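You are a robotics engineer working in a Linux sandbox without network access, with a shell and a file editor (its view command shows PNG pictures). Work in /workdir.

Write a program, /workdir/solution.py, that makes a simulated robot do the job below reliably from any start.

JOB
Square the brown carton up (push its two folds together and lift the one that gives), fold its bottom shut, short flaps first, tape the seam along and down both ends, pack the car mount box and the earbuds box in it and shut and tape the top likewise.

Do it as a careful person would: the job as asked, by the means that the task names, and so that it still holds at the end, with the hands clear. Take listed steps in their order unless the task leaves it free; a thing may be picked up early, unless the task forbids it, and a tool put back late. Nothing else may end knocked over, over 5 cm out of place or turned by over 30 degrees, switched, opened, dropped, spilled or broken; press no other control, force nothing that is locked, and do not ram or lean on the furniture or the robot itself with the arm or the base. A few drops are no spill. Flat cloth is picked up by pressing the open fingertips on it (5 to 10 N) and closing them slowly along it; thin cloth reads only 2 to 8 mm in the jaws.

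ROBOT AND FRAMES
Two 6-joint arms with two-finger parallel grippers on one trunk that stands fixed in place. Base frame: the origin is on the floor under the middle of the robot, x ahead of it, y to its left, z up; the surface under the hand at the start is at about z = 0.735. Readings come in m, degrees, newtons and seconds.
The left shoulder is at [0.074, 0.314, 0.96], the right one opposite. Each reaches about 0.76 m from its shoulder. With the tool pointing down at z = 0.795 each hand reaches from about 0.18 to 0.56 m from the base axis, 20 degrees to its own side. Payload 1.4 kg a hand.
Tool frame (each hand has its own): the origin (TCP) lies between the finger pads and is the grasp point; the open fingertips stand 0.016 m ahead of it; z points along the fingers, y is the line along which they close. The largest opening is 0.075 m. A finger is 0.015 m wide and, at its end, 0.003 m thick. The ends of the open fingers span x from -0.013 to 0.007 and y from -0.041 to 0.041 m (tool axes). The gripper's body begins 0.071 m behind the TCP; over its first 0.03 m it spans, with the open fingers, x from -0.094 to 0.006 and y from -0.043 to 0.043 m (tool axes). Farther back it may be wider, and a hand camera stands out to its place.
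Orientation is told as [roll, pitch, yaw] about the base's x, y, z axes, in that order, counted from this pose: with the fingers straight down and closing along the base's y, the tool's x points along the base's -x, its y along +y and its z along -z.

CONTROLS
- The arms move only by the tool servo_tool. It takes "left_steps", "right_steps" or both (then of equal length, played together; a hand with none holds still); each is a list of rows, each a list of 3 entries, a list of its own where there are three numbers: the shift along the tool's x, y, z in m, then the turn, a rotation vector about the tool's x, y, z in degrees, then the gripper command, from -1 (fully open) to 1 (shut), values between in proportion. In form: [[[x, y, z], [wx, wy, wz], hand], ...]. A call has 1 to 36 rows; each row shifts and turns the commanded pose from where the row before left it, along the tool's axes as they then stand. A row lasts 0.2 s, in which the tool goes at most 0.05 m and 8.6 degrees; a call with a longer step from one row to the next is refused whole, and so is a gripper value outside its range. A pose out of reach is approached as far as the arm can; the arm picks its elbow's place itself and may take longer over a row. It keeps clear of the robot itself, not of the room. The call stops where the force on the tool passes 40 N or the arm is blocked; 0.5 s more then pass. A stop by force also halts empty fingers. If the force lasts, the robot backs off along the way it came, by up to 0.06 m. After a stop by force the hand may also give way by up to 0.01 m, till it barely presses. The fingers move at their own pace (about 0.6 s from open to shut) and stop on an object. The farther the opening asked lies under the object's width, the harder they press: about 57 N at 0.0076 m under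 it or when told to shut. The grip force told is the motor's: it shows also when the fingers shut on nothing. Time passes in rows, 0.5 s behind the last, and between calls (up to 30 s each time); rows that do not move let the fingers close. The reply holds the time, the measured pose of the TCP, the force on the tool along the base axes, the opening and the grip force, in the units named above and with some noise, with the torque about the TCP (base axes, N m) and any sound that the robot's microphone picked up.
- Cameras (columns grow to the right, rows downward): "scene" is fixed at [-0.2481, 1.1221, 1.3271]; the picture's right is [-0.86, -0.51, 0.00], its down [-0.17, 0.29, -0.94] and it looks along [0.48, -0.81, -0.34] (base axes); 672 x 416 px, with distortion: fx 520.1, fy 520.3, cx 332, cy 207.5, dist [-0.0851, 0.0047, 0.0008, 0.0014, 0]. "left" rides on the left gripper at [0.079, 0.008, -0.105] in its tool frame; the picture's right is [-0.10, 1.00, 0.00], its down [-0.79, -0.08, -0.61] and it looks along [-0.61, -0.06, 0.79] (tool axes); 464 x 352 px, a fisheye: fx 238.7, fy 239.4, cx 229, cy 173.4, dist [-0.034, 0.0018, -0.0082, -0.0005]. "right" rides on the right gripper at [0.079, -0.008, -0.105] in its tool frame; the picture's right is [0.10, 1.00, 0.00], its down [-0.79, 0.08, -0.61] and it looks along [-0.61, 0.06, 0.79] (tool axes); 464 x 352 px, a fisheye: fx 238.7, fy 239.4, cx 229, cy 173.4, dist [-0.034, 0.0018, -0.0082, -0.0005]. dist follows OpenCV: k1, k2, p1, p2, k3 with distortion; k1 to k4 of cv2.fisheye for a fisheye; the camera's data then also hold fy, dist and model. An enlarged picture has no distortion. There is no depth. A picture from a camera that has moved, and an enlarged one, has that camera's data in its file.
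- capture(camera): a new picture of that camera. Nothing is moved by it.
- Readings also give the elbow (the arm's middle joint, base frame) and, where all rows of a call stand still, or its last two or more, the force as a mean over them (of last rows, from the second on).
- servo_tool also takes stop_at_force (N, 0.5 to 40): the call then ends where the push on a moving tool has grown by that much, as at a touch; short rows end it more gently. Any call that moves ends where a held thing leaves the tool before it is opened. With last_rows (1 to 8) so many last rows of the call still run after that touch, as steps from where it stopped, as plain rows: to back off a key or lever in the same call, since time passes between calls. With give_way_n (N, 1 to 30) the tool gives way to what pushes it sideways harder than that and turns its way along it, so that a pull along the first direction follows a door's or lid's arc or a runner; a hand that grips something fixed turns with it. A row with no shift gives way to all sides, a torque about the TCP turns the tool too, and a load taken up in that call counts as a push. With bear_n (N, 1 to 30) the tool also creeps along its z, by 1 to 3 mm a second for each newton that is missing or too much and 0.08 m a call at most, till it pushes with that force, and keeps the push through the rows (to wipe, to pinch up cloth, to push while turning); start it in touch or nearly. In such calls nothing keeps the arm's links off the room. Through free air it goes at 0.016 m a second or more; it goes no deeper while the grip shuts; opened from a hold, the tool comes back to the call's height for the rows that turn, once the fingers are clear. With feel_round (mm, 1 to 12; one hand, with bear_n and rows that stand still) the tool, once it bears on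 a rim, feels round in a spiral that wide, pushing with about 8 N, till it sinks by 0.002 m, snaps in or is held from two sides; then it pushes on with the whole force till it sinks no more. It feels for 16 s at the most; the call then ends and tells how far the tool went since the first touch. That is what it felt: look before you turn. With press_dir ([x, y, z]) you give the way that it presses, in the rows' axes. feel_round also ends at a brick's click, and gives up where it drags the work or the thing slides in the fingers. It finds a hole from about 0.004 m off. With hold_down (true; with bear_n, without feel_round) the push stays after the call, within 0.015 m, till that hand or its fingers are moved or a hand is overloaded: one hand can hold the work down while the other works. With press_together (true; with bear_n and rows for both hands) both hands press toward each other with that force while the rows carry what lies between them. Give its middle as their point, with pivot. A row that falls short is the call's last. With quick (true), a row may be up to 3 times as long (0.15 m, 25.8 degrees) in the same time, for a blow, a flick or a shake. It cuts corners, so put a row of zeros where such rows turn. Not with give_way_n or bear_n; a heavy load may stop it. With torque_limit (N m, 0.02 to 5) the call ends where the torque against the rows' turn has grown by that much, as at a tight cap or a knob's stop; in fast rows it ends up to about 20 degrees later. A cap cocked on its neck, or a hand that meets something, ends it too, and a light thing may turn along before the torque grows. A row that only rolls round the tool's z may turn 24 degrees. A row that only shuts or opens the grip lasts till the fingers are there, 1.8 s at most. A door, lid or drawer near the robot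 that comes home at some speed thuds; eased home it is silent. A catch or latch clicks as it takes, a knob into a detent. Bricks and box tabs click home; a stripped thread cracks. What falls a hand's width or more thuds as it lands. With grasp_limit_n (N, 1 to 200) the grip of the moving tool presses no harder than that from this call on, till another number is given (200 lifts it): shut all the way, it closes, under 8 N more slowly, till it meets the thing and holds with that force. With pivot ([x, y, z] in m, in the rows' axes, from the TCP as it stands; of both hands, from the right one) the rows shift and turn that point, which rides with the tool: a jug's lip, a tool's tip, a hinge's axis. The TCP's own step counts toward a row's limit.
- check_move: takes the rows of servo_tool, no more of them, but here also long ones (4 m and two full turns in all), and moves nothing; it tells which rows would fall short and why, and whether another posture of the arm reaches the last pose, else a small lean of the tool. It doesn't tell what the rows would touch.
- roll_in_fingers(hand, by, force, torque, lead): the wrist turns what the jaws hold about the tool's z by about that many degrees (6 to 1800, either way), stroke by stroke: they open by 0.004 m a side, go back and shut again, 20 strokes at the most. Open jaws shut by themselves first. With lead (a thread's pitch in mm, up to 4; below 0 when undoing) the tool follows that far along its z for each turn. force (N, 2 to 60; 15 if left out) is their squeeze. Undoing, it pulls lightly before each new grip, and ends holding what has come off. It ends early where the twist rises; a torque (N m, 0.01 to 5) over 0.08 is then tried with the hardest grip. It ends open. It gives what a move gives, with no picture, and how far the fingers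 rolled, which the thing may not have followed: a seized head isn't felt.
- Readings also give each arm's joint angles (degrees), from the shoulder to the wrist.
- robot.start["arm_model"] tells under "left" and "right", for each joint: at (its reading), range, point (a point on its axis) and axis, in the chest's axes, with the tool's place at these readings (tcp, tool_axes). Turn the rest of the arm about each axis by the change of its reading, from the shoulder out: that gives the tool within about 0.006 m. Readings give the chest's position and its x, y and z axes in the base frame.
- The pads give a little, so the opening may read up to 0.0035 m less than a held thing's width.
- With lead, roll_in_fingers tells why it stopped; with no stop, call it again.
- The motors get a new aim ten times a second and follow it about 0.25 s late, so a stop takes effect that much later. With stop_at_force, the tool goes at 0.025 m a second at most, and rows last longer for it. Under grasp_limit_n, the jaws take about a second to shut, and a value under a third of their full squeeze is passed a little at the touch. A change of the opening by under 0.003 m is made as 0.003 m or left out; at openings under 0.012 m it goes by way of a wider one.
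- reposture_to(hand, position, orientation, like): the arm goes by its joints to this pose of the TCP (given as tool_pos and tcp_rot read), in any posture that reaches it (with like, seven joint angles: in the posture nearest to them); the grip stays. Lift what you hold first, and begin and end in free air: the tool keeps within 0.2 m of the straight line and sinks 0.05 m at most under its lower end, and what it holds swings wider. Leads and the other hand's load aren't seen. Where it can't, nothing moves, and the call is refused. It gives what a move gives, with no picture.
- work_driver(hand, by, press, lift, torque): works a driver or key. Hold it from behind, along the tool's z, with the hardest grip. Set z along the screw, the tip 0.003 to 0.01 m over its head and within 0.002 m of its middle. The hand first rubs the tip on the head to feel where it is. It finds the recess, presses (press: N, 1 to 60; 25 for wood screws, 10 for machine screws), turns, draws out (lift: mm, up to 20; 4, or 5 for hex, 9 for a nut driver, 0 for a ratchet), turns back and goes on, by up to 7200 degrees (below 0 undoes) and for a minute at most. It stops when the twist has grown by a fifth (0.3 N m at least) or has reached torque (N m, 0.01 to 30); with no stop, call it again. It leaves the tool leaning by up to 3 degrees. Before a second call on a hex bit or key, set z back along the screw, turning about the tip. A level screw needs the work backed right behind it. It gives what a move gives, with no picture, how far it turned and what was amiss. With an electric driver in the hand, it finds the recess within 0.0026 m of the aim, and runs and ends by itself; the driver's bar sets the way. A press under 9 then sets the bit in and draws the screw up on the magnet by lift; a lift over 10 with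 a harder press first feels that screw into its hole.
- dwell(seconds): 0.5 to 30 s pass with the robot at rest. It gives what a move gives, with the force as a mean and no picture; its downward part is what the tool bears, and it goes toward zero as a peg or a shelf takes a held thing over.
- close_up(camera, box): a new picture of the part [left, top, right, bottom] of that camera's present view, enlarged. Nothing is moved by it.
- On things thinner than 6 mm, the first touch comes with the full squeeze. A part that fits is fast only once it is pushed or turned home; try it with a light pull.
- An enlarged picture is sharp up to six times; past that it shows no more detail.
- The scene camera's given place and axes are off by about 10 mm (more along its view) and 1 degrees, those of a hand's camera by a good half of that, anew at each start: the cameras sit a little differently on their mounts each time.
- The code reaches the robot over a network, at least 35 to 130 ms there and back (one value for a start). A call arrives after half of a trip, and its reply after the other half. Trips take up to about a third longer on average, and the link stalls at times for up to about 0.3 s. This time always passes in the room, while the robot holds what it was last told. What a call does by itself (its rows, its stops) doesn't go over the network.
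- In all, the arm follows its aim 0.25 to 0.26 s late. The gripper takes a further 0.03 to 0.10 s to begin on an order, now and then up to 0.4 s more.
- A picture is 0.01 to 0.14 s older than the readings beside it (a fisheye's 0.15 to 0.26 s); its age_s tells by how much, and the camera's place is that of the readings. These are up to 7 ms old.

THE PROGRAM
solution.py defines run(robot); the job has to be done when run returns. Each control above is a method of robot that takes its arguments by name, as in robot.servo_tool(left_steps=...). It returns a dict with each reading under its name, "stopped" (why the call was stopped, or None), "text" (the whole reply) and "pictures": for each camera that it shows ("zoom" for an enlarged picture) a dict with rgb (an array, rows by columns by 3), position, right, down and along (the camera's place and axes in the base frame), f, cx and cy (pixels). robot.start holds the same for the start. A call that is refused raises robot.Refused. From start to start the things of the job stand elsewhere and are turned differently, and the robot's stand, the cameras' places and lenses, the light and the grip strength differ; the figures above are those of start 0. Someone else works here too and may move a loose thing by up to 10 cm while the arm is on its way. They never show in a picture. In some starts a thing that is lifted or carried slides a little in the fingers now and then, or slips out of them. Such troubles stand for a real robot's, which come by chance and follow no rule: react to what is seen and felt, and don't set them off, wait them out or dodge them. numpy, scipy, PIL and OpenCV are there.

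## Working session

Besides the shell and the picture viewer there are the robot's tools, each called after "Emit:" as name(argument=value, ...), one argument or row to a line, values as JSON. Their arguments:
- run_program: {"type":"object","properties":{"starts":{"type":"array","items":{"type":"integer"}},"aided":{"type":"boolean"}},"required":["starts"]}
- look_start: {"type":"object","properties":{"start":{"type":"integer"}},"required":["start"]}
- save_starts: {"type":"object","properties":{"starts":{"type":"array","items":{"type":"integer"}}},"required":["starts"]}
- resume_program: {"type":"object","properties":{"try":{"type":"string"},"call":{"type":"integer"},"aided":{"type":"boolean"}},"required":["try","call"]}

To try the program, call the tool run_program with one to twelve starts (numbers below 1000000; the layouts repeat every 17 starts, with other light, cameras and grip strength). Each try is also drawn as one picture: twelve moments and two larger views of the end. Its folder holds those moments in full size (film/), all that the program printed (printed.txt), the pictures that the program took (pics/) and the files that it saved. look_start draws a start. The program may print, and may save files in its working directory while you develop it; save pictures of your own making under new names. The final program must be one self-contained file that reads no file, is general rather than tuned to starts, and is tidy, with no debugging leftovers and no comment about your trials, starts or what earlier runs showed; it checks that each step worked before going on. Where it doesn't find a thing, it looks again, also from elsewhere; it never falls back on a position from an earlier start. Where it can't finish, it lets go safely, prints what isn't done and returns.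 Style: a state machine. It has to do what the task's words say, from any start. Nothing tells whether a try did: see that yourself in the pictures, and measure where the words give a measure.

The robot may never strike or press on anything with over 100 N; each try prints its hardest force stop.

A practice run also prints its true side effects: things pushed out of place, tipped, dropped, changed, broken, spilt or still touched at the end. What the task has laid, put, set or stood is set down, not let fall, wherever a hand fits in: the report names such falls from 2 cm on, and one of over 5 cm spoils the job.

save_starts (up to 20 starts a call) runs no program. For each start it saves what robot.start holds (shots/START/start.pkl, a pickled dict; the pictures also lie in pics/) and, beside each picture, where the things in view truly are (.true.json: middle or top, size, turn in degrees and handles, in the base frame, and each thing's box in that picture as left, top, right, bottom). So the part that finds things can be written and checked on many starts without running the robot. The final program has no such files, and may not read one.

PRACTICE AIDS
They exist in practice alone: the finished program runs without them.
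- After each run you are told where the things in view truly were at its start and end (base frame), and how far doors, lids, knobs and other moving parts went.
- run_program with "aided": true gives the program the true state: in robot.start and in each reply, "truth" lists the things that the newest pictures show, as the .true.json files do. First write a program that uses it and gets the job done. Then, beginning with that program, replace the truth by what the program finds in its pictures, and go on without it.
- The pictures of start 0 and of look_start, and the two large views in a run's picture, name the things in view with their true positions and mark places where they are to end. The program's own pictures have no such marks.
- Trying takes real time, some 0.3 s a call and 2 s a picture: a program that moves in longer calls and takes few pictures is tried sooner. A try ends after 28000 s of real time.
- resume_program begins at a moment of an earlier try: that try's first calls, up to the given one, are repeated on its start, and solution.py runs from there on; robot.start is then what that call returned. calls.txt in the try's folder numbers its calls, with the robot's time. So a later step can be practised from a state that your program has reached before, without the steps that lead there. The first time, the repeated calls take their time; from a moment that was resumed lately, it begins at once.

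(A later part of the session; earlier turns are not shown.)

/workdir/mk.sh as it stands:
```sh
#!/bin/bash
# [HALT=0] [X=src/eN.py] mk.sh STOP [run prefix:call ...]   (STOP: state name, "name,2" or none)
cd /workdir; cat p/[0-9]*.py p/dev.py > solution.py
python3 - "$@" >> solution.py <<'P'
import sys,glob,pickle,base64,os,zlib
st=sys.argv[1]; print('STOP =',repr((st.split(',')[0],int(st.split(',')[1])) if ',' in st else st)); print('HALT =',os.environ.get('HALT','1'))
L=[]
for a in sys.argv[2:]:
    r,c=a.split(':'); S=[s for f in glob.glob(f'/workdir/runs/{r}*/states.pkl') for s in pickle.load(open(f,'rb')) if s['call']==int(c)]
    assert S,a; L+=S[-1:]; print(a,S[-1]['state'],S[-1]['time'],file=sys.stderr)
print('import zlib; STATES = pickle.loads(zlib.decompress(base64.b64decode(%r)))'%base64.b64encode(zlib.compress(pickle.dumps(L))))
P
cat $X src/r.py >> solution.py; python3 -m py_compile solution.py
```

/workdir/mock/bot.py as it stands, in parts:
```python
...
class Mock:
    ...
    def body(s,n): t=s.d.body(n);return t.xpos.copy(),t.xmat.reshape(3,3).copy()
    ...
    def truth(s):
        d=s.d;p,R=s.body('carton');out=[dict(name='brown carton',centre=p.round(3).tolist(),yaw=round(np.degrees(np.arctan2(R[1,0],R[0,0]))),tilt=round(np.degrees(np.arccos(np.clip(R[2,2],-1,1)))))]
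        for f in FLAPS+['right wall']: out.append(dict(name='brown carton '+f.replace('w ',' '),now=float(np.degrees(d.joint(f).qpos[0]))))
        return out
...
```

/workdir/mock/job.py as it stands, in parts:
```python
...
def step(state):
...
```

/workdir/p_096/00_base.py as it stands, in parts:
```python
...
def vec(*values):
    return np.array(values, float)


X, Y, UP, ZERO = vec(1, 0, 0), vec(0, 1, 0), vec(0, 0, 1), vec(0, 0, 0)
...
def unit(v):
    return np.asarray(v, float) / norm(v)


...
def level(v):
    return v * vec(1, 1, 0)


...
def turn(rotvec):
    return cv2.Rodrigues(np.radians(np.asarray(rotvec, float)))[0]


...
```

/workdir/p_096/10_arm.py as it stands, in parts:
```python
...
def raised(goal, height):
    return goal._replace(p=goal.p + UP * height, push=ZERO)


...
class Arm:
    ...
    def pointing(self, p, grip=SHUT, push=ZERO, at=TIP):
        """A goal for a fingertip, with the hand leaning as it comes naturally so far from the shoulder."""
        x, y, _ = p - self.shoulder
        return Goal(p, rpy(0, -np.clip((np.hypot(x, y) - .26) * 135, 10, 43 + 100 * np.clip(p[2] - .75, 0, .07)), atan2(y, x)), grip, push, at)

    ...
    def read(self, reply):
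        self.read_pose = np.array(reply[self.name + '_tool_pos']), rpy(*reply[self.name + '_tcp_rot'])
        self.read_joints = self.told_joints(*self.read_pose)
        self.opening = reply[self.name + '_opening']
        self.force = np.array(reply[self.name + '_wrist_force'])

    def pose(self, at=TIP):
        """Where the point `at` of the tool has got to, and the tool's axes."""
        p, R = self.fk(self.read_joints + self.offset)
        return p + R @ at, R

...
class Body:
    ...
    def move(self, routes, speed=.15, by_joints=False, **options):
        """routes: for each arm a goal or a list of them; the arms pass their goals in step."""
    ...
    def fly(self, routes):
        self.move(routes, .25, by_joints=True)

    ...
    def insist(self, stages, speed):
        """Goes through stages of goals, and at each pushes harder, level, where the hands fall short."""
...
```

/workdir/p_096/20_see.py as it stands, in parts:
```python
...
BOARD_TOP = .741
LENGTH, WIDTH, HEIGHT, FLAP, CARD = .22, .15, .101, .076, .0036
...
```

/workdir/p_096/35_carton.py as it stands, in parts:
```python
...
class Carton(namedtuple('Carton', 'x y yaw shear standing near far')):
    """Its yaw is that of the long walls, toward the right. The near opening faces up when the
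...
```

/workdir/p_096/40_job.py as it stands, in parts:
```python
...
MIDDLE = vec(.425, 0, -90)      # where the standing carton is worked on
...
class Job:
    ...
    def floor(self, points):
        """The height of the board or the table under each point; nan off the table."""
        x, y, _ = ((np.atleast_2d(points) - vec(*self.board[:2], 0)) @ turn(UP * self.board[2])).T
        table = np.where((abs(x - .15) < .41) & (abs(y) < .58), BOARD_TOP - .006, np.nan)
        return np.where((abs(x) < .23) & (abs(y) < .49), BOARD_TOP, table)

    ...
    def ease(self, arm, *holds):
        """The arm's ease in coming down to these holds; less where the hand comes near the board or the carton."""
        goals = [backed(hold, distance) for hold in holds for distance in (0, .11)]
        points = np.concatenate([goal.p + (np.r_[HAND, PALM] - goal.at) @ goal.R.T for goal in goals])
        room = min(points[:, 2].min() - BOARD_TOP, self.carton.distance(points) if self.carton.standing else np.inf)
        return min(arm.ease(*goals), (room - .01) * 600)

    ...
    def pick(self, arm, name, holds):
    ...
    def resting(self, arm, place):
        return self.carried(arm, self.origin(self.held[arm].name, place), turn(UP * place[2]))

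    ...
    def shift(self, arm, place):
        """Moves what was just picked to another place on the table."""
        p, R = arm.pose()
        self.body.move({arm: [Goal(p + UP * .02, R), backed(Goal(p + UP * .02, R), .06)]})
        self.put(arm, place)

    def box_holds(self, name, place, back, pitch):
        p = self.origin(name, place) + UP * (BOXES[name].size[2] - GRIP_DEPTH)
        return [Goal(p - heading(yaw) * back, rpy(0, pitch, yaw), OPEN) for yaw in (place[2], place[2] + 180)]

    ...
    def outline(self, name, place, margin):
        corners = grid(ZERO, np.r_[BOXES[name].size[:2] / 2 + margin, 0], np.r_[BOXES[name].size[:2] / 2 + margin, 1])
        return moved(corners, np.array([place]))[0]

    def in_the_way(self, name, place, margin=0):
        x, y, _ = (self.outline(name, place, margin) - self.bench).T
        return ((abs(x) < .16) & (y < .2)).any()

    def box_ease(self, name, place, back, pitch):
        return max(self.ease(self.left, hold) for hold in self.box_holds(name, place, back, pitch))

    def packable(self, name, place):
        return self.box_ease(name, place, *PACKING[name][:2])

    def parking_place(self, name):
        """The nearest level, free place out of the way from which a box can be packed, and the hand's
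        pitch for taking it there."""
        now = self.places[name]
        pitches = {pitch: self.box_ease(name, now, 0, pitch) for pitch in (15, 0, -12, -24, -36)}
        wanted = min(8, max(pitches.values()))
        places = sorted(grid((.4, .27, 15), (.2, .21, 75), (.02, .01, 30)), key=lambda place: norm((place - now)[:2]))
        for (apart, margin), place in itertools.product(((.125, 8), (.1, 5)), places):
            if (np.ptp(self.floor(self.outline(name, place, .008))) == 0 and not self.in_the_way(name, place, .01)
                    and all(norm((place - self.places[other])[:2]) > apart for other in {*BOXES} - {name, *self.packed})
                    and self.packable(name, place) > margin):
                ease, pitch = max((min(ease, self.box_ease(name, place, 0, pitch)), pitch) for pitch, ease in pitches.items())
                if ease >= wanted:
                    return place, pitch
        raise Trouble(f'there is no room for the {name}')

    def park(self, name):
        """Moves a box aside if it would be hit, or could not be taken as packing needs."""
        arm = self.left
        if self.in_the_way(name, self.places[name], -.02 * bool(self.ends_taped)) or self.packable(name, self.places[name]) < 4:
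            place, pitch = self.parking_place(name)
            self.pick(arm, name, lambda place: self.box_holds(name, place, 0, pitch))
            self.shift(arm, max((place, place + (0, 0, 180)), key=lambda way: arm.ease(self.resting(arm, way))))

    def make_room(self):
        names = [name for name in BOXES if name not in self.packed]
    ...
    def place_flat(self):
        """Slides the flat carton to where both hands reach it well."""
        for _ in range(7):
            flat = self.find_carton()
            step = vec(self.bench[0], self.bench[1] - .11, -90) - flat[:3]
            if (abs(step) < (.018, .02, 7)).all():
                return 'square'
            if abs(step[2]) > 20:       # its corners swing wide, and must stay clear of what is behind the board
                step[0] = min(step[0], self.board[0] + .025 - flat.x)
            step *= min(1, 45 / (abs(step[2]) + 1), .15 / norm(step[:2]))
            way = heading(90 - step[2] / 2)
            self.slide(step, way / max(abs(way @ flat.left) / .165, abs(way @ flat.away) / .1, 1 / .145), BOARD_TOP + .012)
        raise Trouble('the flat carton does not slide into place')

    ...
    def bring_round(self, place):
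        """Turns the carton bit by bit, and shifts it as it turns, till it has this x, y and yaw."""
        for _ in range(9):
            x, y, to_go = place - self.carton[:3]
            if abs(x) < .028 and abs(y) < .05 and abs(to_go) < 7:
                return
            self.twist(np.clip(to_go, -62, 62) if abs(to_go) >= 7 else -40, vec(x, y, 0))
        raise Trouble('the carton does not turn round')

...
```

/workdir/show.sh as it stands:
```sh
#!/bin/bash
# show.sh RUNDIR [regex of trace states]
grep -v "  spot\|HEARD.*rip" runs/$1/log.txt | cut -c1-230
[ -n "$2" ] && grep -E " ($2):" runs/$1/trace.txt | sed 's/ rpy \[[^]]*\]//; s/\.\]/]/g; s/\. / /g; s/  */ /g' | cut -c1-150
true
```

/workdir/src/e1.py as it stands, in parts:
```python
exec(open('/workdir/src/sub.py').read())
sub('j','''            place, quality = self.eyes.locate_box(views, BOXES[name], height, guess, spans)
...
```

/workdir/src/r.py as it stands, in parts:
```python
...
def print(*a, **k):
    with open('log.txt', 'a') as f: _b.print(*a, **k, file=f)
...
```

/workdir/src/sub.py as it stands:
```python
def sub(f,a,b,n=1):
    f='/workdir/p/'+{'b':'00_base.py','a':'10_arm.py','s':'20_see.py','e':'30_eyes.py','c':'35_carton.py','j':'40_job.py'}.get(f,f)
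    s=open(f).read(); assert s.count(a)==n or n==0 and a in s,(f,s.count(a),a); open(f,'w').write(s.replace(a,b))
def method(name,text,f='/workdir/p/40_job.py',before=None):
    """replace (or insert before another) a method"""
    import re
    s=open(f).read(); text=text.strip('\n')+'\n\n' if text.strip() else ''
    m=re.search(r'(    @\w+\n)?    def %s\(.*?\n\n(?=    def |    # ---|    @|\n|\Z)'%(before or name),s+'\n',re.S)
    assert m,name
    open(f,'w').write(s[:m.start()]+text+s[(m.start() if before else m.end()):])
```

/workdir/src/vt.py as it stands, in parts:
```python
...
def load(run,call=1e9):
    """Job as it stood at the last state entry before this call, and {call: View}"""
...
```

View /workdir/runs/096_start34/film/09_499s.png

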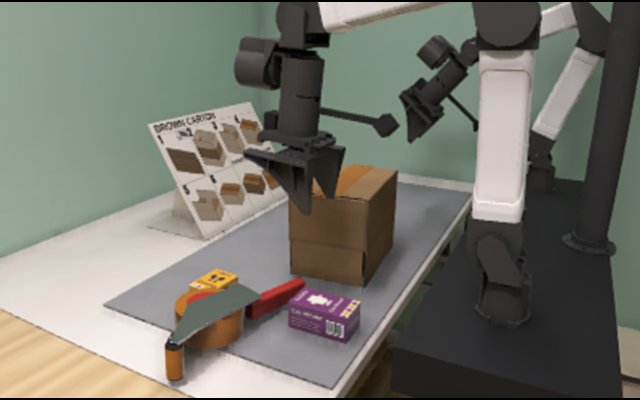

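```bash
cd /workdir && python3 - <<'P'
exec(open('src/vt.py').read())
job,V=load('096_start34',240)
print(job.board)
for c,v in V.items():
    if c>236:
        g=[t for k,t in v.truth.items() if 'gun' in k]
        if g: print(c,v.arm.name,g[0]); break
job,V=load('096_start34',100)
for c,v in V.items():
    g=[t for k,t in v.truth.items() if 'gun' in k]
    if g: print(c,v.arm.name,g[0]); break
P
for r in 090_start12 095_start25 095_start35 095_start36 096_start12 096_start20 096_start22 096_start25 096_start34 096_start36; do grep -A1 "left the tool" runs/$r/log.txt | grep TROUBLE | awk '{print $4}' | while read c; do echo -n "$r "; grep "^#$c " runs/$r/trace.txt | cut -c1-100; done; done
```

```text
[ 0.49  -0.094 -0.702]
246 right {'name': 'red tape gun', 'centre': [0.468, 0.345, 0.768], 'size': [0.307, 0.125, 0.058], 'yaw': 76.0, 'tilt': 176, 'foot_top_z': [0.728, 0.809], 'handles': [[0.429, 0.259, 0.762]]}
2 left {'name': 'red tape gun', 'centre': [0.479, -0.436, 0.77], 'size': [0.307, 0.125, 0.058], 'yaw': 10.0, 'tilt': 0, 'foot_top_z': [0.741, 0.799], 'handles': [[0.39, -0.47, 0.77]]}
090_start12 #267 t=450 tape:1449 r n=4 p [ 0.401 -0.432  0.884] rpy [   1.   29. -123.] err [10.  5. 14.] rot [ 
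095_start25 #172 t=297 tape:1530 r n=4 p [ 0.4   -0.434  0.887] rpy [   2.   30. -123.] err [10.  6. 17.] rot [ 
095_start25 #585 t=944 run_strip:1570 r n=16 p [ 0.442 -0.263  0.95 ] rpy [ 70. -40. -55.] err [ 2.  7. 20.] rot
095_start36 #242 t=425 roll:1563 r n=5 p [ 0.452 -0.158  0.898] rpy [ 70. -45. -54.] err [12.  2. 23.] rot [ 0. 
096_start12 #284 t=520 run_strip:1660 r n=6 p [ 0.44  -0.265  0.951] rpy [ 70. -41. -51.] err [ 0.  5. 21.] rot 
096_start20 #182 t=306 tape:1596 r n=4 p [ 0.401 -0.433  0.887] rpy [   2.   29. -124.] err [10.  5. 17.] rot [ 
096_start22 #448 t=752 tape:1596 r n=4 p [ 0.403 -0.434  0.88 ] rpy [   2.   29. -123.] err [11.  5. 10.] rot [ 
096_start25 #425 t=689 tape:1596 r n=4 p [ 0.396 -0.428  0.886] rpy [   2.   29. -123.] err [ 7.  9. 16.] rot [ 
096_start34 #236 t=432 run_strip:1659 r n=10 p [0.424 0.154 1.064] rpy [ 72. -46. -56.] err [  0. 236.  64.] rot
096_start36 #426 t=770 put:1197 r n=2 p [ 0.375 -0.461  0.841] rpy [   1.   28. -125.] err [2. 3. 8.] rot [ 2. -
```

```bash
cd /workdir && python3 - <<'P'
exec(open('src/vt.py').read())
import pickle
for run,c0 in (('095_start25',585),('095_start36',242),('096_start12',284),('096_start36',426),('096_start20',182),('096_start22',448),('096_start25',425)):
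    S=pickle.load(open(f'runs/{run}/shots.pkl','rb'))
    for s in S:
        g=[t for t in s['truth'] or [] if 'gun' in t['name']]
        if s['call']>c0 and g: print(run,s['call'],g[0]); break
P
sed -n 1,64p p/20_see.py; sed -n 88,345p p/20_see.py
```

```text
095_start25 594 {'name': 'red tape gun', 'centre': [0.497, -0.432, 0.79], 'size': [0.307, 0.125, 0.058], 'yaw': 96.0, 'tilt': 90, 'foot_top_z': [0.677, 0.904], 'handles': [[0.506, -0.525, 0.773]]}
095_start36 254 {'name': 'red tape gun', 'centre': [0.437, -0.366, 0.79], 'size': [0.307, 0.125, 0.058], 'yaw': 84.0, 'tilt': 90, 'foot_top_z': [0.677, 0.904], 'handles': [[0.428, -0.459, 0.773]]}
096_start12 294 {'name': 'red tape gun', 'centre': [0.432, -0.417, 0.79], 'size': [0.307, 0.125, 0.058], 'yaw': 82.0, 'tilt': 90, 'foot_top_z': [0.677, 0.904], 'handles': [[0.419, -0.509, 0.773]]}
096_start36 436 {'name': 'red tape gun', 'centre': [0.415, -0.395, 0.77], 'size': [0.307, 0.125, 0.058], 'yaw': 53.0, 'tilt': 0, 'foot_top_z': [0.741, 0.799], 'handles': [[0.373, -0.48, 0.77]]}
096_start20 192 {'name': 'red tape gun', 'centre': [0.432, -0.381, 0.77], 'size': [0.307, 0.125, 0.058], 'yaw': 56.0, 'tilt': 0, 'foot_top_z': [0.741, 0.799], 'handles': [[0.395, -0.468, 0.77]]}
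096_start22 458 {'name': 'red tape gun', 'centre': [0.439, -0.366, 0.77], 'size': [0.307, 0.125, 0.058], 'yaw': 60.0, 'tilt': 0, 'foot_top_z': [0.741, 0.799], 'handles': [[0.406, -0.456, 0.77]]}
096_start25 435 {'name': 'red tape gun', 'centre': [0.429, -0.361, 0.77], 'size': [0.307, 0.125, 0.058], 'yaw': 59.0, 'tilt': 0, 'foot_top_z': [0.741, 0.799], 'handles': [[0.396, -0.45, 0.77]]}
# ---------------------------------------------------------------- models of things

BOARD_TOP = .741
LENGTH, WIDTH, HEIGHT, FLAP, CARD = .22, .15, .101, .076, .0036

# A box's print is given from one long side to the middle, in cells of 4 mm, from dark (0) to light (9).
Box = namedtuple('Box', 'size weight colour print')
BOXES = {'car mount box': Box(vec(.105, .055, .048), 1.5, (.394, .364),
                              ('1110000000000111242123979', '1221000000000000243123747', '1441000165000000153113758',
                               '2431024587443010043113879', '1341048888886161032112646', '1441048888887671262112868')),
         'earbuds box': Box(vec(.075, .054, .032), .6, (.475, .16),
                            ('777777777777677999', '777777777777567888', '756763477777567888',
                             '756730067777557899', '756740012367667878', '756776666677557888'))}

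# A thing is a list of blocks; `axes` holds a block's axes as columns, `half` its half sizes.
Block = namedtuple('Block', 'centre axes half colour')

# Shares of red and of blue in each colour, in light in which the board is grey.
COLOURS = {'card': (.418, .243), 'red': (.592, .188), 'tape': (.505, .161),
           'board': (1 / 3, 1 / 3), 'table': (1 / 3, 1 / 3)}


def board_blocks(x, y, yaw):
    return [Block(vec(x, y, BOARD_TOP - .003), turn(UP * yaw), vec(.23, .49, .003), 'board')]


def carton_blocks(centre, axes, shear=90.0, near=(0, 0, 0, 0), far=(0, 0, 0, 0)):
    """Walls and flaps. The axes run along the long walls, from the far opening to the near one,
    and across; near and far are the flaps' folds at the two openings, a long flap first."""
    along, mouth, across = axes.T
    side = WIDTH * (along * cos(shear) + across * sin(shear))
    corners = [centre + along * LENGTH * a + side * b for a, b in ((-.5, -.5), (.5, -.5), (.5, .5), (-.5, .5))]
    openings = (mouth, near), (-mouth, far)
    blocks = [Block(centre + end * HEIGHT / 2, axes, vec(LENGTH / 2 + CARD, CARD / 2, WIDTH / 2 + CARD), 'card')
              for end, folds in openings if folds[0] == 90]     # shut flaps look like one lid
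    for k in range(4):
        a, b = corners[k], corners[(k + 1) % 4]
        run, half = unit(b - a), norm(b - a) / 2
        out = cross(mouth, run)
        middle = (a + b + out * CARD) / 2
        high, low = (HEIGHT / 2 - .004 * (k % 2 and folds[0] < 90) for _, folds in openings)
        blocks.append(Block(middle + mouth * (high - low) / 2, np.stack([run, mouth, out], 1),
                            vec(half, (high + low) / 2, CARD / 2), 'card'))
        for (end, folds), hinge in zip(openings, (high, low)):
            way = end * cos(folds[k]) - out * sin(folds[k])
            if folds[0] < 90:
                blocks.append(Block(middle + end * hinge + way * FLAP / 2, np.stack([run, way, cross(run, way)], 1),
                                    vec(half - .003, FLAP / 2, CARD / 2), 'card'))
    return blocks


def flat_blocks(x, y, yaw):
    return carton_blocks(vec(x, y, BOARD_TOP + .0062), turn(UP * yaw), 2.0)


def box_blocks(box, foot, axes):
    return [Block(foot + axes[:, 2] * box.size[2] / 2, axes, box.size / 2, box.colour)]


def disc_blocks(centre, axes, radius, half, colour):
    size = vec(radius * .99, radius * .265, half)
    return [Block(centre, axes @ turn(UP * angle), size, colour) for angle in range(0, 180, 30)]




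def edge_points(blocks, spacing):
    """Points on the blocks' edges: the block, the place in its half sizes and the edge's axis."""
    owners, places, runs = [], [], []
    for index, block in enumerate(blocks):
        for axis in range(3):
            count = int(2 * block.half[axis] / (spacing * (2 if block.colour == 'board' else 1)))
            for signs in itertools.product((-1, 1), repeat=2) if count > 1 else ():
                place = np.tile(np.insert(vec(*signs), axis, 0), (count, 1))
                place[:, axis] = (np.arange(count) + .5) / count * 2 - 1
                places.append(place)
                owners += [index] * count
                runs += [axis] * count
    return np.array(owners), np.concatenate(places), np.array(runs)


def placed(blocks, owners, places):
    centres, axes, halves = stacked(blocks)
    return centres[owners] + np.einsum('nij,nj->ni', axes[owners], places * halves[owners])


# ---------------------------------------------------------------- pictures

class View:
    """A fisheye picture and its camera: `eye`, `axes` (right, down, along) and the lens's `zoom`."""

    def __init__(self, picture):
        self.lens = picture
        self.eye, self.zoom = np.array(picture['position']), 1.0
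        self.axes = frame(picture['along'], x=np.array(picture['right']))
        self.rgb = cv2.GaussianBlur(picture['rgb'].astype(np.float32), (0, 0), .7) + 4
        self.uncover()
        self.balance(np.ones(3))

    def uncover(self):
        rows, columns = np.indices(self.rgb.shape[:2])
        self.hidden = np.uint8(np.hypot(columns - self.lens['cx'], rows - self.lens['cy']) > self.lens['f'])

    def balance(self, grey):
        rgb = self.rgb / (grey / grey.mean()).astype(np.float32)
        total = rgb.sum(2)
        self.features = np.dstack([rgb[..., 0] / total, rgb[..., 2] / total, np.log(total)])

    def project(self, points, pose=None):
        eye, axes, zoom = pose or (self.eye, self.axes, self.zoom)
        x, y, z = ((np.atleast_2d(points) - eye) @ axes).T
        radius = np.hypot(x, y) + 1e-12
        angle = np.minimum(np.arctan2(radius, z), 1.3)
        scale = zoom * angle * np.polyval([*self.lens['dist'][::-1], 1], angle ** 2) / radius
        return np.stack([self.lens['cx'] + self.lens['f'] * x * scale,
                         self.lens['cy'] + self.lens['fy'] * y * scale], 1)

    def hide(self, points, margin=4):
        """Marks the outline of a part of the robot as not to be trusted."""
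        points = points[(points - self.eye) @ self.axes[:, 2] > .01]
        if len(points) > 2:
            hull = cv2.convexHull(self.project(points).round().astype(np.int32))
            cv2.fillConvexPoly(self.hidden, hull, 1)
            cv2.polylines(self.hidden, [hull], True, 1, 2 * margin)

    def covered(self, blocks):
        """The mask of the trusted pixels in which these blocks show."""
        mask = np.zeros_like(self.hidden)
        for block in blocks:
            corners = block.centre + grid(ZERO, (1, 1, 1), (1, 1, 1)) * block.half @ block.axes.T
            cv2.fillConvexPoly(mask, cv2.convexHull(self.project(corners).round().astype(np.int32)), 1)
        return mask > self.hidden

    def pattern(self, mask):
        """The masked pixels, each against those around it, which glare and shade leave much the same."""
        weight = np.float32(mask)

        def around(values, size):
            return cv2.GaussianBlur(values * weight, (0, 0), size) / (cv2.GaussianBlur(weight, (0, 0), size) + 1e-6)

        detail = np.dstack([(around(self.features[..., k], 1) - around(self.features[..., k], 8)) / grain
                            for k, grain in enumerate((.01, .01, .03))])
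        return unit((detail / np.sqrt(around((detail ** 2).sum(2), 8) + 1)[..., None])[mask].ravel())

    def sample(self, pixels):
        """The features at these pixels, and whether they can be trusted."""
        x, y = np.float32(pixels[..., 0]), np.float32(pixels[..., 1])
        hidden = cv2.remap(self.hidden, x, y, cv2.INTER_NEAREST, borderValue=1)
        return cv2.remap(self.features, x, y, cv2.INTER_LINEAR, borderMode=cv2.BORDER_REPLICATE), hidden == 0

    def look_at(self, points):
        """As sample, for an array of rows of points in space."""
        flat = points.reshape(-1, 3)
        pixels = np.where(((flat - self.eye) @ self.axes[:, 2])[:, None] > 0, self.project(flat), -9)
        return self.sample(pixels.reshape(*points.shape[:2], 2))

    def edges(self, blocks, reach, spacing=.008, inner=True):
        """Looks up to `reach` pixels across each visible edge of the blocks for it in the picture."""
        owners, places, runs = edge_points(blocks, spacing)
        points = placed(blocks, owners, places)
        rays = points - self.eye
        depth = np.linalg.norm(rays, axis=1)
        aside = np.cross(rays, stacked(blocks)[1][owners, :, runs])
        aside *= (.8 * depth / self.lens['f'] / (np.linalg.norm(aside, axis=1) + 1e-9))[:, None]
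        a, face_a, depth_a = first_hit(blocks, self.eye, rays - aside)
        b, face_b, depth_b = first_hit(blocks, self.eye, rays + aside)
        names = np.array([block.colour for block in blocks] + ['table'])
        tints = np.array([COLOURS[name] for name in names])
        change = tints[b] - tints[a]
        contrast = np.linalg.norm(change, axis=1)
        rim = (names[a] == 'board') * 1.0 * (b < 0) - (names[b] == 'board') * 1.0 * (a < 0)
        crease = inner & (names[a] == 'card') & (names[b] == 'card') & (abs((face_a * face_b).sum(1)) < .8)
        own = ((a == owners) & (abs(depth_a - 1) < .03)) | ((b == owners) & (abs(depth_b - 1) < .03))
        front = np.minimum(depth_a, depth_b) > .97
        keep = own & front & ((contrast > .03) | (rim != 0) | crease) & (rays @ self.axes[:, 2] > .25 * depth)
        if not keep.any():
            return None
        weights = np.c_[change / (contrast ** 2 + 1e-9)[:, None], rim / .4 + crease / .5][keep]
        points, runs = points[keep], stacked(blocks)[1][owners, :, runs][keep]
        pixels = self.project(points)
        normals = (self.project(points + runs * 1e-3) - pixels) @ [[0, 1], [-1, 0]]
        normals *= np.sign(((self.project(points + aside[keep]) - pixels) * normals).sum(1))[:, None]
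        normals /= np.linalg.norm(normals, axis=1)[:, None] + 1e-12
        steps = np.arange(-reach - 2, reach + 3)
        features, trusted = self.sample(pixels[:, None] + normals[:, None] * steps[:, None])
        profile = np.einsum('nsk,nk->ns', features, weights)
        rise = profile[:, 3:] + profile[:, 2:-1] - profile[:, 1:-2] - profile[:, :-3]
        rise = np.where(crease[keep, None], abs(rise), rise) / 1.4
        rise *= trusted[:, 3:] & trusted[:, :-3]
        middle = steps[1:-2] + .5
        best = (np.minimum(rise, 1 + rise / 20) * (1 - .4 * (middle / (reach + 1)) ** 2))[:, 1:-1].argmax(1) + 1
        rows = np.arange(len(best))
        low, top, high = rise[rows, best - 1], rise[rows, best], rise[rows, best + 1]
        shift = middle[best] + np.clip((high - low) / (2 * np.maximum(2 * top - low - high, 1e-6)), -1, 1)
        seen = trusted[:, reach + 2]
        return Edges(owners[keep][seen], places[keep][seen], normals[seen],
                     (pixels + normals * shift[:, None])[seen], np.clip(top * 2.5 - .4, 0, 1)[seen], shift[seen])


Edges = namedtuple('Edges', 'owners places normals found strength shift')


def linear(function, x, units):
    """A function's value at x, and its slopes per unit of each number."""
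    value = function(x)
    return value, np.array([function(x + step) - value for step in np.diag(units / 100)]).T * 100


def fit(views, build, poses, guess, spread, reaches, start=None, extra=lambda x: [], **options):
    """The numbers x for which the blocks build(x), seen from poses(x), lie best on the views' edges.
    `spread` tells how far off each number of the guess may be; extra(x) are other misses, in their
    own spreads. Also gives the last edges found."""
    guess, spread = np.array(guess, float), np.array(spread, float)
    x = np.array(guess if start is None else start)
    for reach in reaches:
        blocks, found = build(x), []
        for view, pose in zip(views, poses(x)):
            view.eye, view.axes, view.zoom = pose
            found.append(view.edges(blocks, reach, **options))

        def misses(x):
            blocks = build(x)
            return np.concatenate([[]] + [
                ((view.project(placed(blocks, e.owners, e.places), pose) - e.found) * e.normals).sum(1)
                for view, pose, e in zip(views, poses(x), found) if e])

        def doubts(x):
            return np.r_[(x - guess) / spread, extra(x)]

        strength = np.concatenate([[]] + [e.strength for e in found if e])
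        (miss, slopes), (doubt, leanings) = linear(misses, x, spread), linear(doubts, x, spread)
        step = np.zeros(len(x))
        for scale in np.geomspace(max(reach / 1.5, .8), max(reach / 8, .6), 6):
            weight = strength / (1 + ((miss + slopes @ step) / scale) ** 2) ** 2 / max(reach, 3) ** 2
            step = -np.linalg.solve(slopes.T * weight @ slopes + leanings.T @ leanings,
                                    slopes.T * weight @ miss + leanings.T @ doubt)
        x += step * spread
    return x, found


def likeness(features, colours):
    """How near the features are to these colours; the strong red may be paled by a glint."""
    tint, wanted = features[..., :2] - 1 / 3, np.array(colours) - 1 / 3
    full = np.linalg.norm(wanted, axis=-1) + 1e-9
    share = np.clip((tint * wanted).sum(-1) / full ** 2, np.where(full > .27, .4, 1), 1)
    return np.exp(-((tint - share[..., None] * wanted) ** 2).sum(-1) / np.clip(.7 * full, .03, .045) ** 2)


def moved(points, places):
    """The points for each of the places (x, y, yaw) of the thing that they belong to."""
    x, y, z = points.T
    c, s = cos(places[:, 2:]), sin(places[:, 2:])
    return np.stack([places[:, :1] + c * x - s * y, places[:, 1:2] + s * x + c * y, z + 0 * c], -1)


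def grid(middle, spans, steps):
    axes = [m + np.arange(-span, span + step / 2, step) for m, span, step in zip(middle, spans, steps)]
    return np.stack(np.meshgrid(*axes), -1).reshape(-1, len(axes))


def coloured(views, blocks, places):
    """How well the pictures show the blocks' colours with the thing at each of these places."""
    owners, spots, _ = edge_points(blocks, max(block.half.max() for block in blocks) / 3)
    points, tints = placed(blocks, owners, spots * .85), np.array([COLOURS[block.colour] for block in blocks])
    bare = (tints[first_hit(blocks, UP * 9, points - UP * 9)[0]] == tints[owners]).all(1)
    chosen = np.nonzero(bare)[0][np.linspace(0, bare.sum() - 1, 70).astype(int)]
    points, colours, scores = points[chosen], tints[owners[chosen]], []
    for some in np.array_split(places, len(places) // 5000 + 1):
        seen = [view.look_at(moved(points, some)) for view in views]
        scores.append(sum(((likeness(features, colours) - .3) * trusted).mean(1) for features, trusted in seen))
    return np.concatenate(scores) / len(views) / .7


def find_print(view, box, places, foot):
    """The place (x, y, yaw), at or near one of those given, where the view shows the print of a box
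    with its foot at this height best, and how well."""
    light = np.float32([list(map(int, row)) for row in box.print + box.print[::-1]])
    cells = grid(UP * (foot + box.size[2]), np.r_[light.shape[::-1], 1] * .002 - .002, [.004] * 3)
    around = np.float32(np.exp(-((cells[:, None] - cells) ** 2).sum(2) / 2 / .008 ** 2))
    around /= around.sum(0)

    def scores(places):
        features, trusted = view.look_at(moved(cells, places))

        def detail(values, grain):
            """Each cell against those around it, which glare and shade leave much the same."""
            values = (values - (values * trusted) @ around / (trusted @ around + 1e-6)) * trusted
            return values / np.sqrt(values ** 2 @ around + grain ** 2)

        seen, wanted = detail(features[..., 2], .045), detail(light.ravel(), .55)
        match = (seen * wanted).mean(1) / np.sqrt(np.maximum((seen ** 2).mean(1), .3) * (wanted ** 2).mean(1) + 1e-6)
        tint = (likeness(features, box.colour) * trusted).mean(1)
        return match * np.minimum(1, tint / .15) * np.minimum(1, trusted.mean(1) / .7)

    rough, found = np.concatenate([scores(some) for some in np.array_split(places, len(places) // 500 + 1)]), []
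    for _ in range(4):
        place = places[rough.argmax()]
        rough[(abs(places - place) < (.009, .009, 20)).all(1)] = -1
        for step in vec((.0015, .0015, 3), (.0005, .0005, 1)):
            near = grid(place, step * 2, step)
            score = scores(near)
            place = near[score.argmax()]
        found.append((place, score.max()))
    return max(found, key=lambda match: match[1])


def visible(views, points, blocks):
    """The features of the points, as often as a view shows them past the blocks."""
    seen = []
    for view in views:
        (features,), (trusted,) = view.look_at(points[None])
        seen.append(features[trusted & (first_hit(blocks, view.eye, points - view.eye)[2] > .99)])
    return np.concatenate(seen)


def support(found, slack=2.5):
    """The share of the edges in view that the pictures show where they should be, and the weight
    of that evidence."""
    shown = np.concatenate([[]] + [(e.strength > .3) & (abs(e.shift) < slack) for e in found if e])
    return shown.sum() / (len(shown) + 8), (shown - .4).sum()
```

```bash
cd /workdir && cat src/sub.py; python3 - <<'P'
exec(open('src/vt.py').read())
job,V=load('096_start12',383)
print(job.board,job.bench,job.carton,job.places,job.packed,job.ends_taped)
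name='earbuds box'
now=job.places[name]
print({p:round(job.box_ease(name,now,0,p),1) for p in (15,0,-12,-24,-36)}, job.packable(name,now), job.in_the_way(name,now,-.02))
for y in np.arange(.2,.5,.02):
    print('%.2f'%y,' '.join('%4.0f%s'%(job.packable(name,vec(x,y,0)),'*' if np.ptp(job.floor(job.outline(name,vec(x,y,0),.008)))==0 else ' ') for x in np.arange(.24,.6,.04)))
P
./show.sh 096_start12 | sed -n '/== pack/,$p' | head -40 | cut -c1-160
```

```text
def sub(f,a,b,n=1):
    f='/workdir/p/'+{'b':'00_base.py','a':'10_arm.py','s':'20_see.py','e':'30_eyes.py','c':'35_carton.py','j':'40_job.py'}.get(f,f)
    s=open(f).read(); assert s.count(a)==n or n==0 and a in s,(f,s.count(a),a); open(f,'w').write(s.replace(a,b))
def method(name,text,f='/workdir/p/40_job.py',before=None):
    """replace (or insert before another) a method"""
    import re
    s=open(f).read(); text=text.strip('\n')+'\n\n' if text.strip() else ''
    m=re.search(r'(    @\w+\n)?    def %s\(.*?\n\n(?=    def |    # ---|    @|\n|\Z)'%(before or name),s+'\n',re.S)
    assert m,name
    open(f,'w').write(s[:m.start()]+text+s[(m.start() if before else m.end()):])
[ 0.374 -0.318  0.908] [ 0.435 -0.025  0.   ] Carton(x=np.float64(0.41241551844289054), y=np.float64(0.01846839770297292), yaw=np.float64(-89.51096929081532), shear=np.float64(87.69394399073627), standing=True, near=(0, 0, 0, 0), far=(90, 97, 90, 97)) {'car mount box': None, 'earbuds box': array([  0.438,   0.224, 179.   ]), 'tape gun': array([ 0.386, -0.441, 55.278])} ['car mount box'] 2
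{15: np.float64(-13.2), 0: np.float64(6.0), -12: np.float64(5.9), -24: np.float64(6.0), -36: np.float64(6.2)} 5.955516128338734 False
0.20  -10    -6    -6    -6    -6    -6    -6    -5   -25 
0.22  -10*   -6*    5*    5*    4*    4*    4*    4*  -22*
0.24  -10    -6    17    17    16    16    16    13   -20 
0.26  -10    -6    18    29    28    28    23    14   -19 
0.28  -10    -6    18    35    32    28    22    13   -19 
0.30  -10    -6    18    35    32    28    22    13   -18 
0.32  -10    -6    18    35    32    28    22    13   -19 
0.34  -10    -6    18    35    32    28    22    13   -19 
0.36  -10    -6    18    35    32    28    22    13   -21 
0.38  -10    -6    18    35    32    27    21    12   -22 
0.40  -10    -6    18    35    31    27    20    11   -25 
0.42  -10    -6    18    34    31    26    19     9   -28 
0.44  -10    -6    18    33    30    25    18     7   -32 
0.46  -10    -6    18    33    29    24    17     4   -36 
0.48  -10    -6    18    32    28    23    15    -6   -41 
== pack t=626 call 343
  hold #356 car mount box px 10738 same 0.81
  hold #358 car mount box px 10738 same 0.83
  see #358 q=0.89 (0.418 0.025 yaw -90 sh 89 UP (0, 0, 0, 0)) 0.1s TRUE [0.422 0.019 0.793] yaw 90 top [ 0. -0.  1.] wall 89 {'fb': 91, 'ft': 1, 'lb': 98, 'lt':
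  see #371 q=0.83 (0.414 0.022 yaw -89 sh 89 UP (0, 0, 0, 0)) 1.0s TRUE [0.422 0.019 0.793] yaw 90 top [0. 0. 1.] wall 89 {'kb': 91, 'fb': 91, 'lb': 98, 'lt': 1
== pack t=664 call 372
TROUBLE t=667 call 373 there is no room for the earbuds box
pack: there is no room for the earbuds box
  see #383 q=0.88 (0.412 0.018 yaw -90 sh 88 UP (0, 0, 0, 0)) 1.0s TRUE [0.422 0.019 0.793] yaw 90 top [0. 0. 1.] wall 89 {'kb': 91, 'fb': 91, 'lb': 98, 'lt': 1
== make_room t=677 call 383
== pack t=677 call 383
  hold #396 earbuds box px 8865 same -0.03
TROUBLE t=693 call 396 the earbuds box has slid in the fingers
pack: the earbuds box has slid in the fingers
  see #414 q=0.86 (0.412 0.020 yaw -89 sh 88 UP (0, 0, 0, 0)) 0.9s TRUE [0.422 0.019 0.793] yaw 90 top [0. 0. 1.] wall 89 {'kb': 91, 'fb': 91, 'lb': 98, 'lt': 1
== make_room t=712 call 414
TROUBLE t=712 call 414 there is no room for the earbuds box
make_room: there is no room for the earbuds box
== make_room t=722 call 421
TROUBLE t=722 call 421 there is no room for the earbuds box
make_room: there is no room for the earbuds box
== make_room t=730 call 428
TROUBLE t=730 call 428 there is no room for the earbuds box
make_room: there is no room for the earbuds box
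== make_room t=738 call 435
TROUBLE t=738 call 435 there is no room for the earbuds box
make_room: there is no room for the earbuds box
== make_room t=746 call 442
TROUBLE t=746 call 442 there is no room for the earbuds box
make_room: there is no room for the earbuds box
== make_room t=754 call 449
TROUBLE t=754 call 449 there is no room for the earbuds box
make_room: there is no room for the earbuds box
== return_gun t=763 call 456
Not done: stuck at "make_room", with 2 of 4 seam ends taped and 1 of 2 boxes packed.
== end t=786 call 475
```

```bash
cd /workdir && python3 - <<'P'
exec(open('/workdir/src/sub.py').read())
method('slide','''
    def slide(self, step, handle):
        """Two fingertips press on the flat carton, `handle` to either side of its middle, and slide it
        by a step (x, y, yaw)."""
        carton = self.carton
        heights = {arm: BOARD_TOP + 2 * CARD for arm in self.arms}

        def spot(arm, share):
            middle = level(carton.centre + step * share) + UP * heights[arm]
            return middle + turn(UP * step[2] * share) @ handle * arm.side

        def finger(arm, share, force=0, drag=0):
            ahead = unit(spot(arm, share + .01) - spot(arm, share))
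            return arm.pointing(spot(arm, share), push=ahead * drag - UP * force)

        self.body.fly({arm: raised(finger(arm, 0), .06) for arm in self.arms})
        self.body.move({arm: [raised(finger(arm, 0), .005), finger(arm, 0, 5)] for arm in self.arms}, .1)
        heights = {arm: arm.pose()[0][2] - .002 for arm in self.arms}
        self.body.move({arm: [finger(arm, share, 6, 3.6) for share in np.linspace(0, 1, 7)] for arm in self.arms}, .07)
        self.body.insist([{arm: finger(arm, 1, 6, 3.6) for arm in self.arms}], .04)
        self.body.move({arm: [finger(arm, 1, force) for force in (6, 4, 2, 1, 0)] + [raised(finger(arm, 1), .06)]
                        for arm in self.arms})
        self.carton = Carton(*(step + carton[:3]), *carton[3:])
''')
sub('j',", 1 / .145), BOARD_TOP + .012)",", 1 / .145))")
method('park','''
    def park(self, name, margin, ease):
        """Moves a box aside if it would be hit, or could not be taken as packing needs."""
        arm = self.left
        if self.in_the_way(name, self.places[name], margin) or self.packable(name, self.places[name]) < ease:
            place, pitch = self.parking_place(name)
            self.pick(arm, name, lambda place: self.box_holds(name, place, 0, pitch))
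            self.shift(arm, max((place, place + (0, 0, 180)), key=lambda way: arm.ease(self.resting(arm, way))))
''')
P
grep -n "self.park\|aligned(\|bring_round(" p/40_job.py; grep -h "^#" runs/096_start*/trace.txt | grep -c slide; for d in runs/096_start*; do echo -n "$d: "; awk '/== place_flat/{f=1} /== square/{exit} f&&/see #/{printf "(%s %s %s) ", $4,$5,$7}' $d/log.txt | cut -c1-150; echo; done
```

```text
356:            place, pitch = self.parking_place(name)
366:            self.park(name)
519:        carton, left, right = self.aligned(), self.left, self.right
546:        carton = self.aligned()
579:        carton, left, right = self.aligned(), self.left, self.right
639:        carton, (left, right) = self.aligned(), self.arms
721:        self.bring_round(MIDDLE + (0, 0, 180))
725:    def aligned(self, place=MIDDLE):
728:            self.bring_round(place)
731:    def bring_round(self, place):
777:        carton = self.aligned()
807:        self.aligned(MIDDLE + (-.02, .05, 0))
809:        self.park(name)
596
runs/096_start12: ((0.388 -0.277 -14) ((0.387 -0.206 -57) ((0.395 -0.151 -94) ((0.437 -0.136 -89) 

runs/096_start20: ((0.324 -0.224 -90) ((0.385 -0.172 -86) ((0.433 -0.141 -90) 

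runs/096_start21: ((0.311 -0.241 -101) ((0.336 -0.158 -115) ((0.334 -0.148 -116) ((0.334 -0.142 -116) ((0.337 -0.141 -117) ((0.338 -0.141 -117) ((0.338 -0.139 -117) ((0

runs/096_start22: ((0.518 -0.254 -61) ((0.452 -0.171 -96) ((0.435 -0.134 -88) 

runs/096_start25: ((0.481 -0.070 -84) ((0.447 -0.120 -90) 

runs/096_start29: ((0.384 -0.276 -14) ((0.385 -0.205 -56) ((0.394 -0.147 -95) ((0.437 -0.136 -90) 

runs/096_start31: ((0.378 -0.190 -86) ((0.388 -0.173 -87) ((0.392 -0.169 -86) ((0.418 -0.145 -91) 

runs/096_start32: ((0.439 -0.251 -80) ((0.434 -0.172 -94) ((0.439 -0.145 -89) 

runs/096_start34: ((0.440 -0.095 -90) 

runs/096_start35: ((0.492 -0.133 -81) ((0.446 -0.139 -87) 

runs/096_start36: ((0.427 -0.075 -91) 

runs/096_start37: ((0.323 -0.225 -90) ((0.427 -0.140 -91) 
```

```bash
cd /workdir && python3 - <<'P'
exec(open('/workdir/src/sub.py').read())
method('park','''
    def park(self, name):
        """Moves a box aside if it would be hit, or could not be taken as packing needs."""
        arm, (margin, ease) = self.left, (-.02, -2) if self.ends_taped else (0, 4)
        if self.in_the_way(name, self.places[name], margin) or self.packable(name, self.places[name]) < ease:
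            place, pitch = self.parking_place(name)
            self.pick(arm, name, lambda place: self.box_holds(name, place, 0, pitch))
            self.shift(arm, max((place, place + (0, 0, 180)), key=lambda way: arm.ease(self.resting(arm, way))))
''')
sub('j',"((.125, 8), (.1, 5))","((.125, 8), (.1, 5), (.09, 0))")
method('aligned','''
    def aligned(self, place=MIDDLE, aside=.068):
        """The standing carton, brought back to this place if it has strayed."""
        if (abs(place - self.carton[:3]) > (.038, aside, 14)).any():
            self.bring_round(place, aside * .75)
        return self.carton
''')
sub('j',"def bring_round(self, place):","def bring_round(self, place, aside=.05):")
sub('j',"abs(y) < .05 and","abs(y) < aside and")
sub('j',"self.aligned(MIDDLE + (-.02, .05, 0))","self.aligned(MIDDLE + (-.02, .018, 0), .036)")
P
for d in runs/096_start*; do echo -n "$d: "; awk '/== pack/{if(!g)print l; g=1} /see #/{l=$4" "$5" "$7}' $d/log.txt; echo; done | grep .
python3 - <<'P'
import pickle
for r in ('096_start21','096_start31','096_start20','096_start32','096_start22'):
    print(r,[(s['state'],s['call']) for s in pickle.load(open(f'/workdir/runs/{r}/states.pkl','rb'))][:5])
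P
./mk.sh square 096_start21:35 096_start31:52
```

```text
runs/096_start12: (0.412 0.019 -90
runs/096_start20: (0.419 0.024 -90
runs/096_start21: 
runs/096_start22: (0.414 0.023 -92
runs/096_start25: (0.419 0.026 -89
runs/096_start29: (0.418 0.014 -90
runs/096_start31: (0.414 0.020 -89
runs/096_start32: (0.414 0.024 -91
runs/096_start34: 
runs/096_start35: (0.420 0.023 -91
runs/096_start36: (0.420 0.019 -90
runs/096_start37: (0.414 0.021 -90
096_start21 [('survey', 0), ('make_room', 18), ('place_flat', 35), ('place_flat', 101), ('place_flat', 169)]
096_start31 [('survey', 0), ('make_room', 18), ('place_flat', 52), ('place_flat', 68), ('square', 79)]
096_start20 [('survey', 0), ('make_room', 18), ('place_flat', 52), ('square', 71), ('ease_creases', 86)]
096_start32 [('survey', 0), ('make_room', 18), ('place_flat', 52), ('square', 71), ('ease_creases', 87)]
096_start22 [('survey', 0), ('make_room', 18), ('place_flat', 52), ('square', 71), ('ease_creases', 85)]096_start21:35 place_flat 46.4
096_start31:52 place_flat 64.3
```

```bash
cd /workdir && HALT=0 ./mk.sh ease_creases
```

```text
(no output)
```

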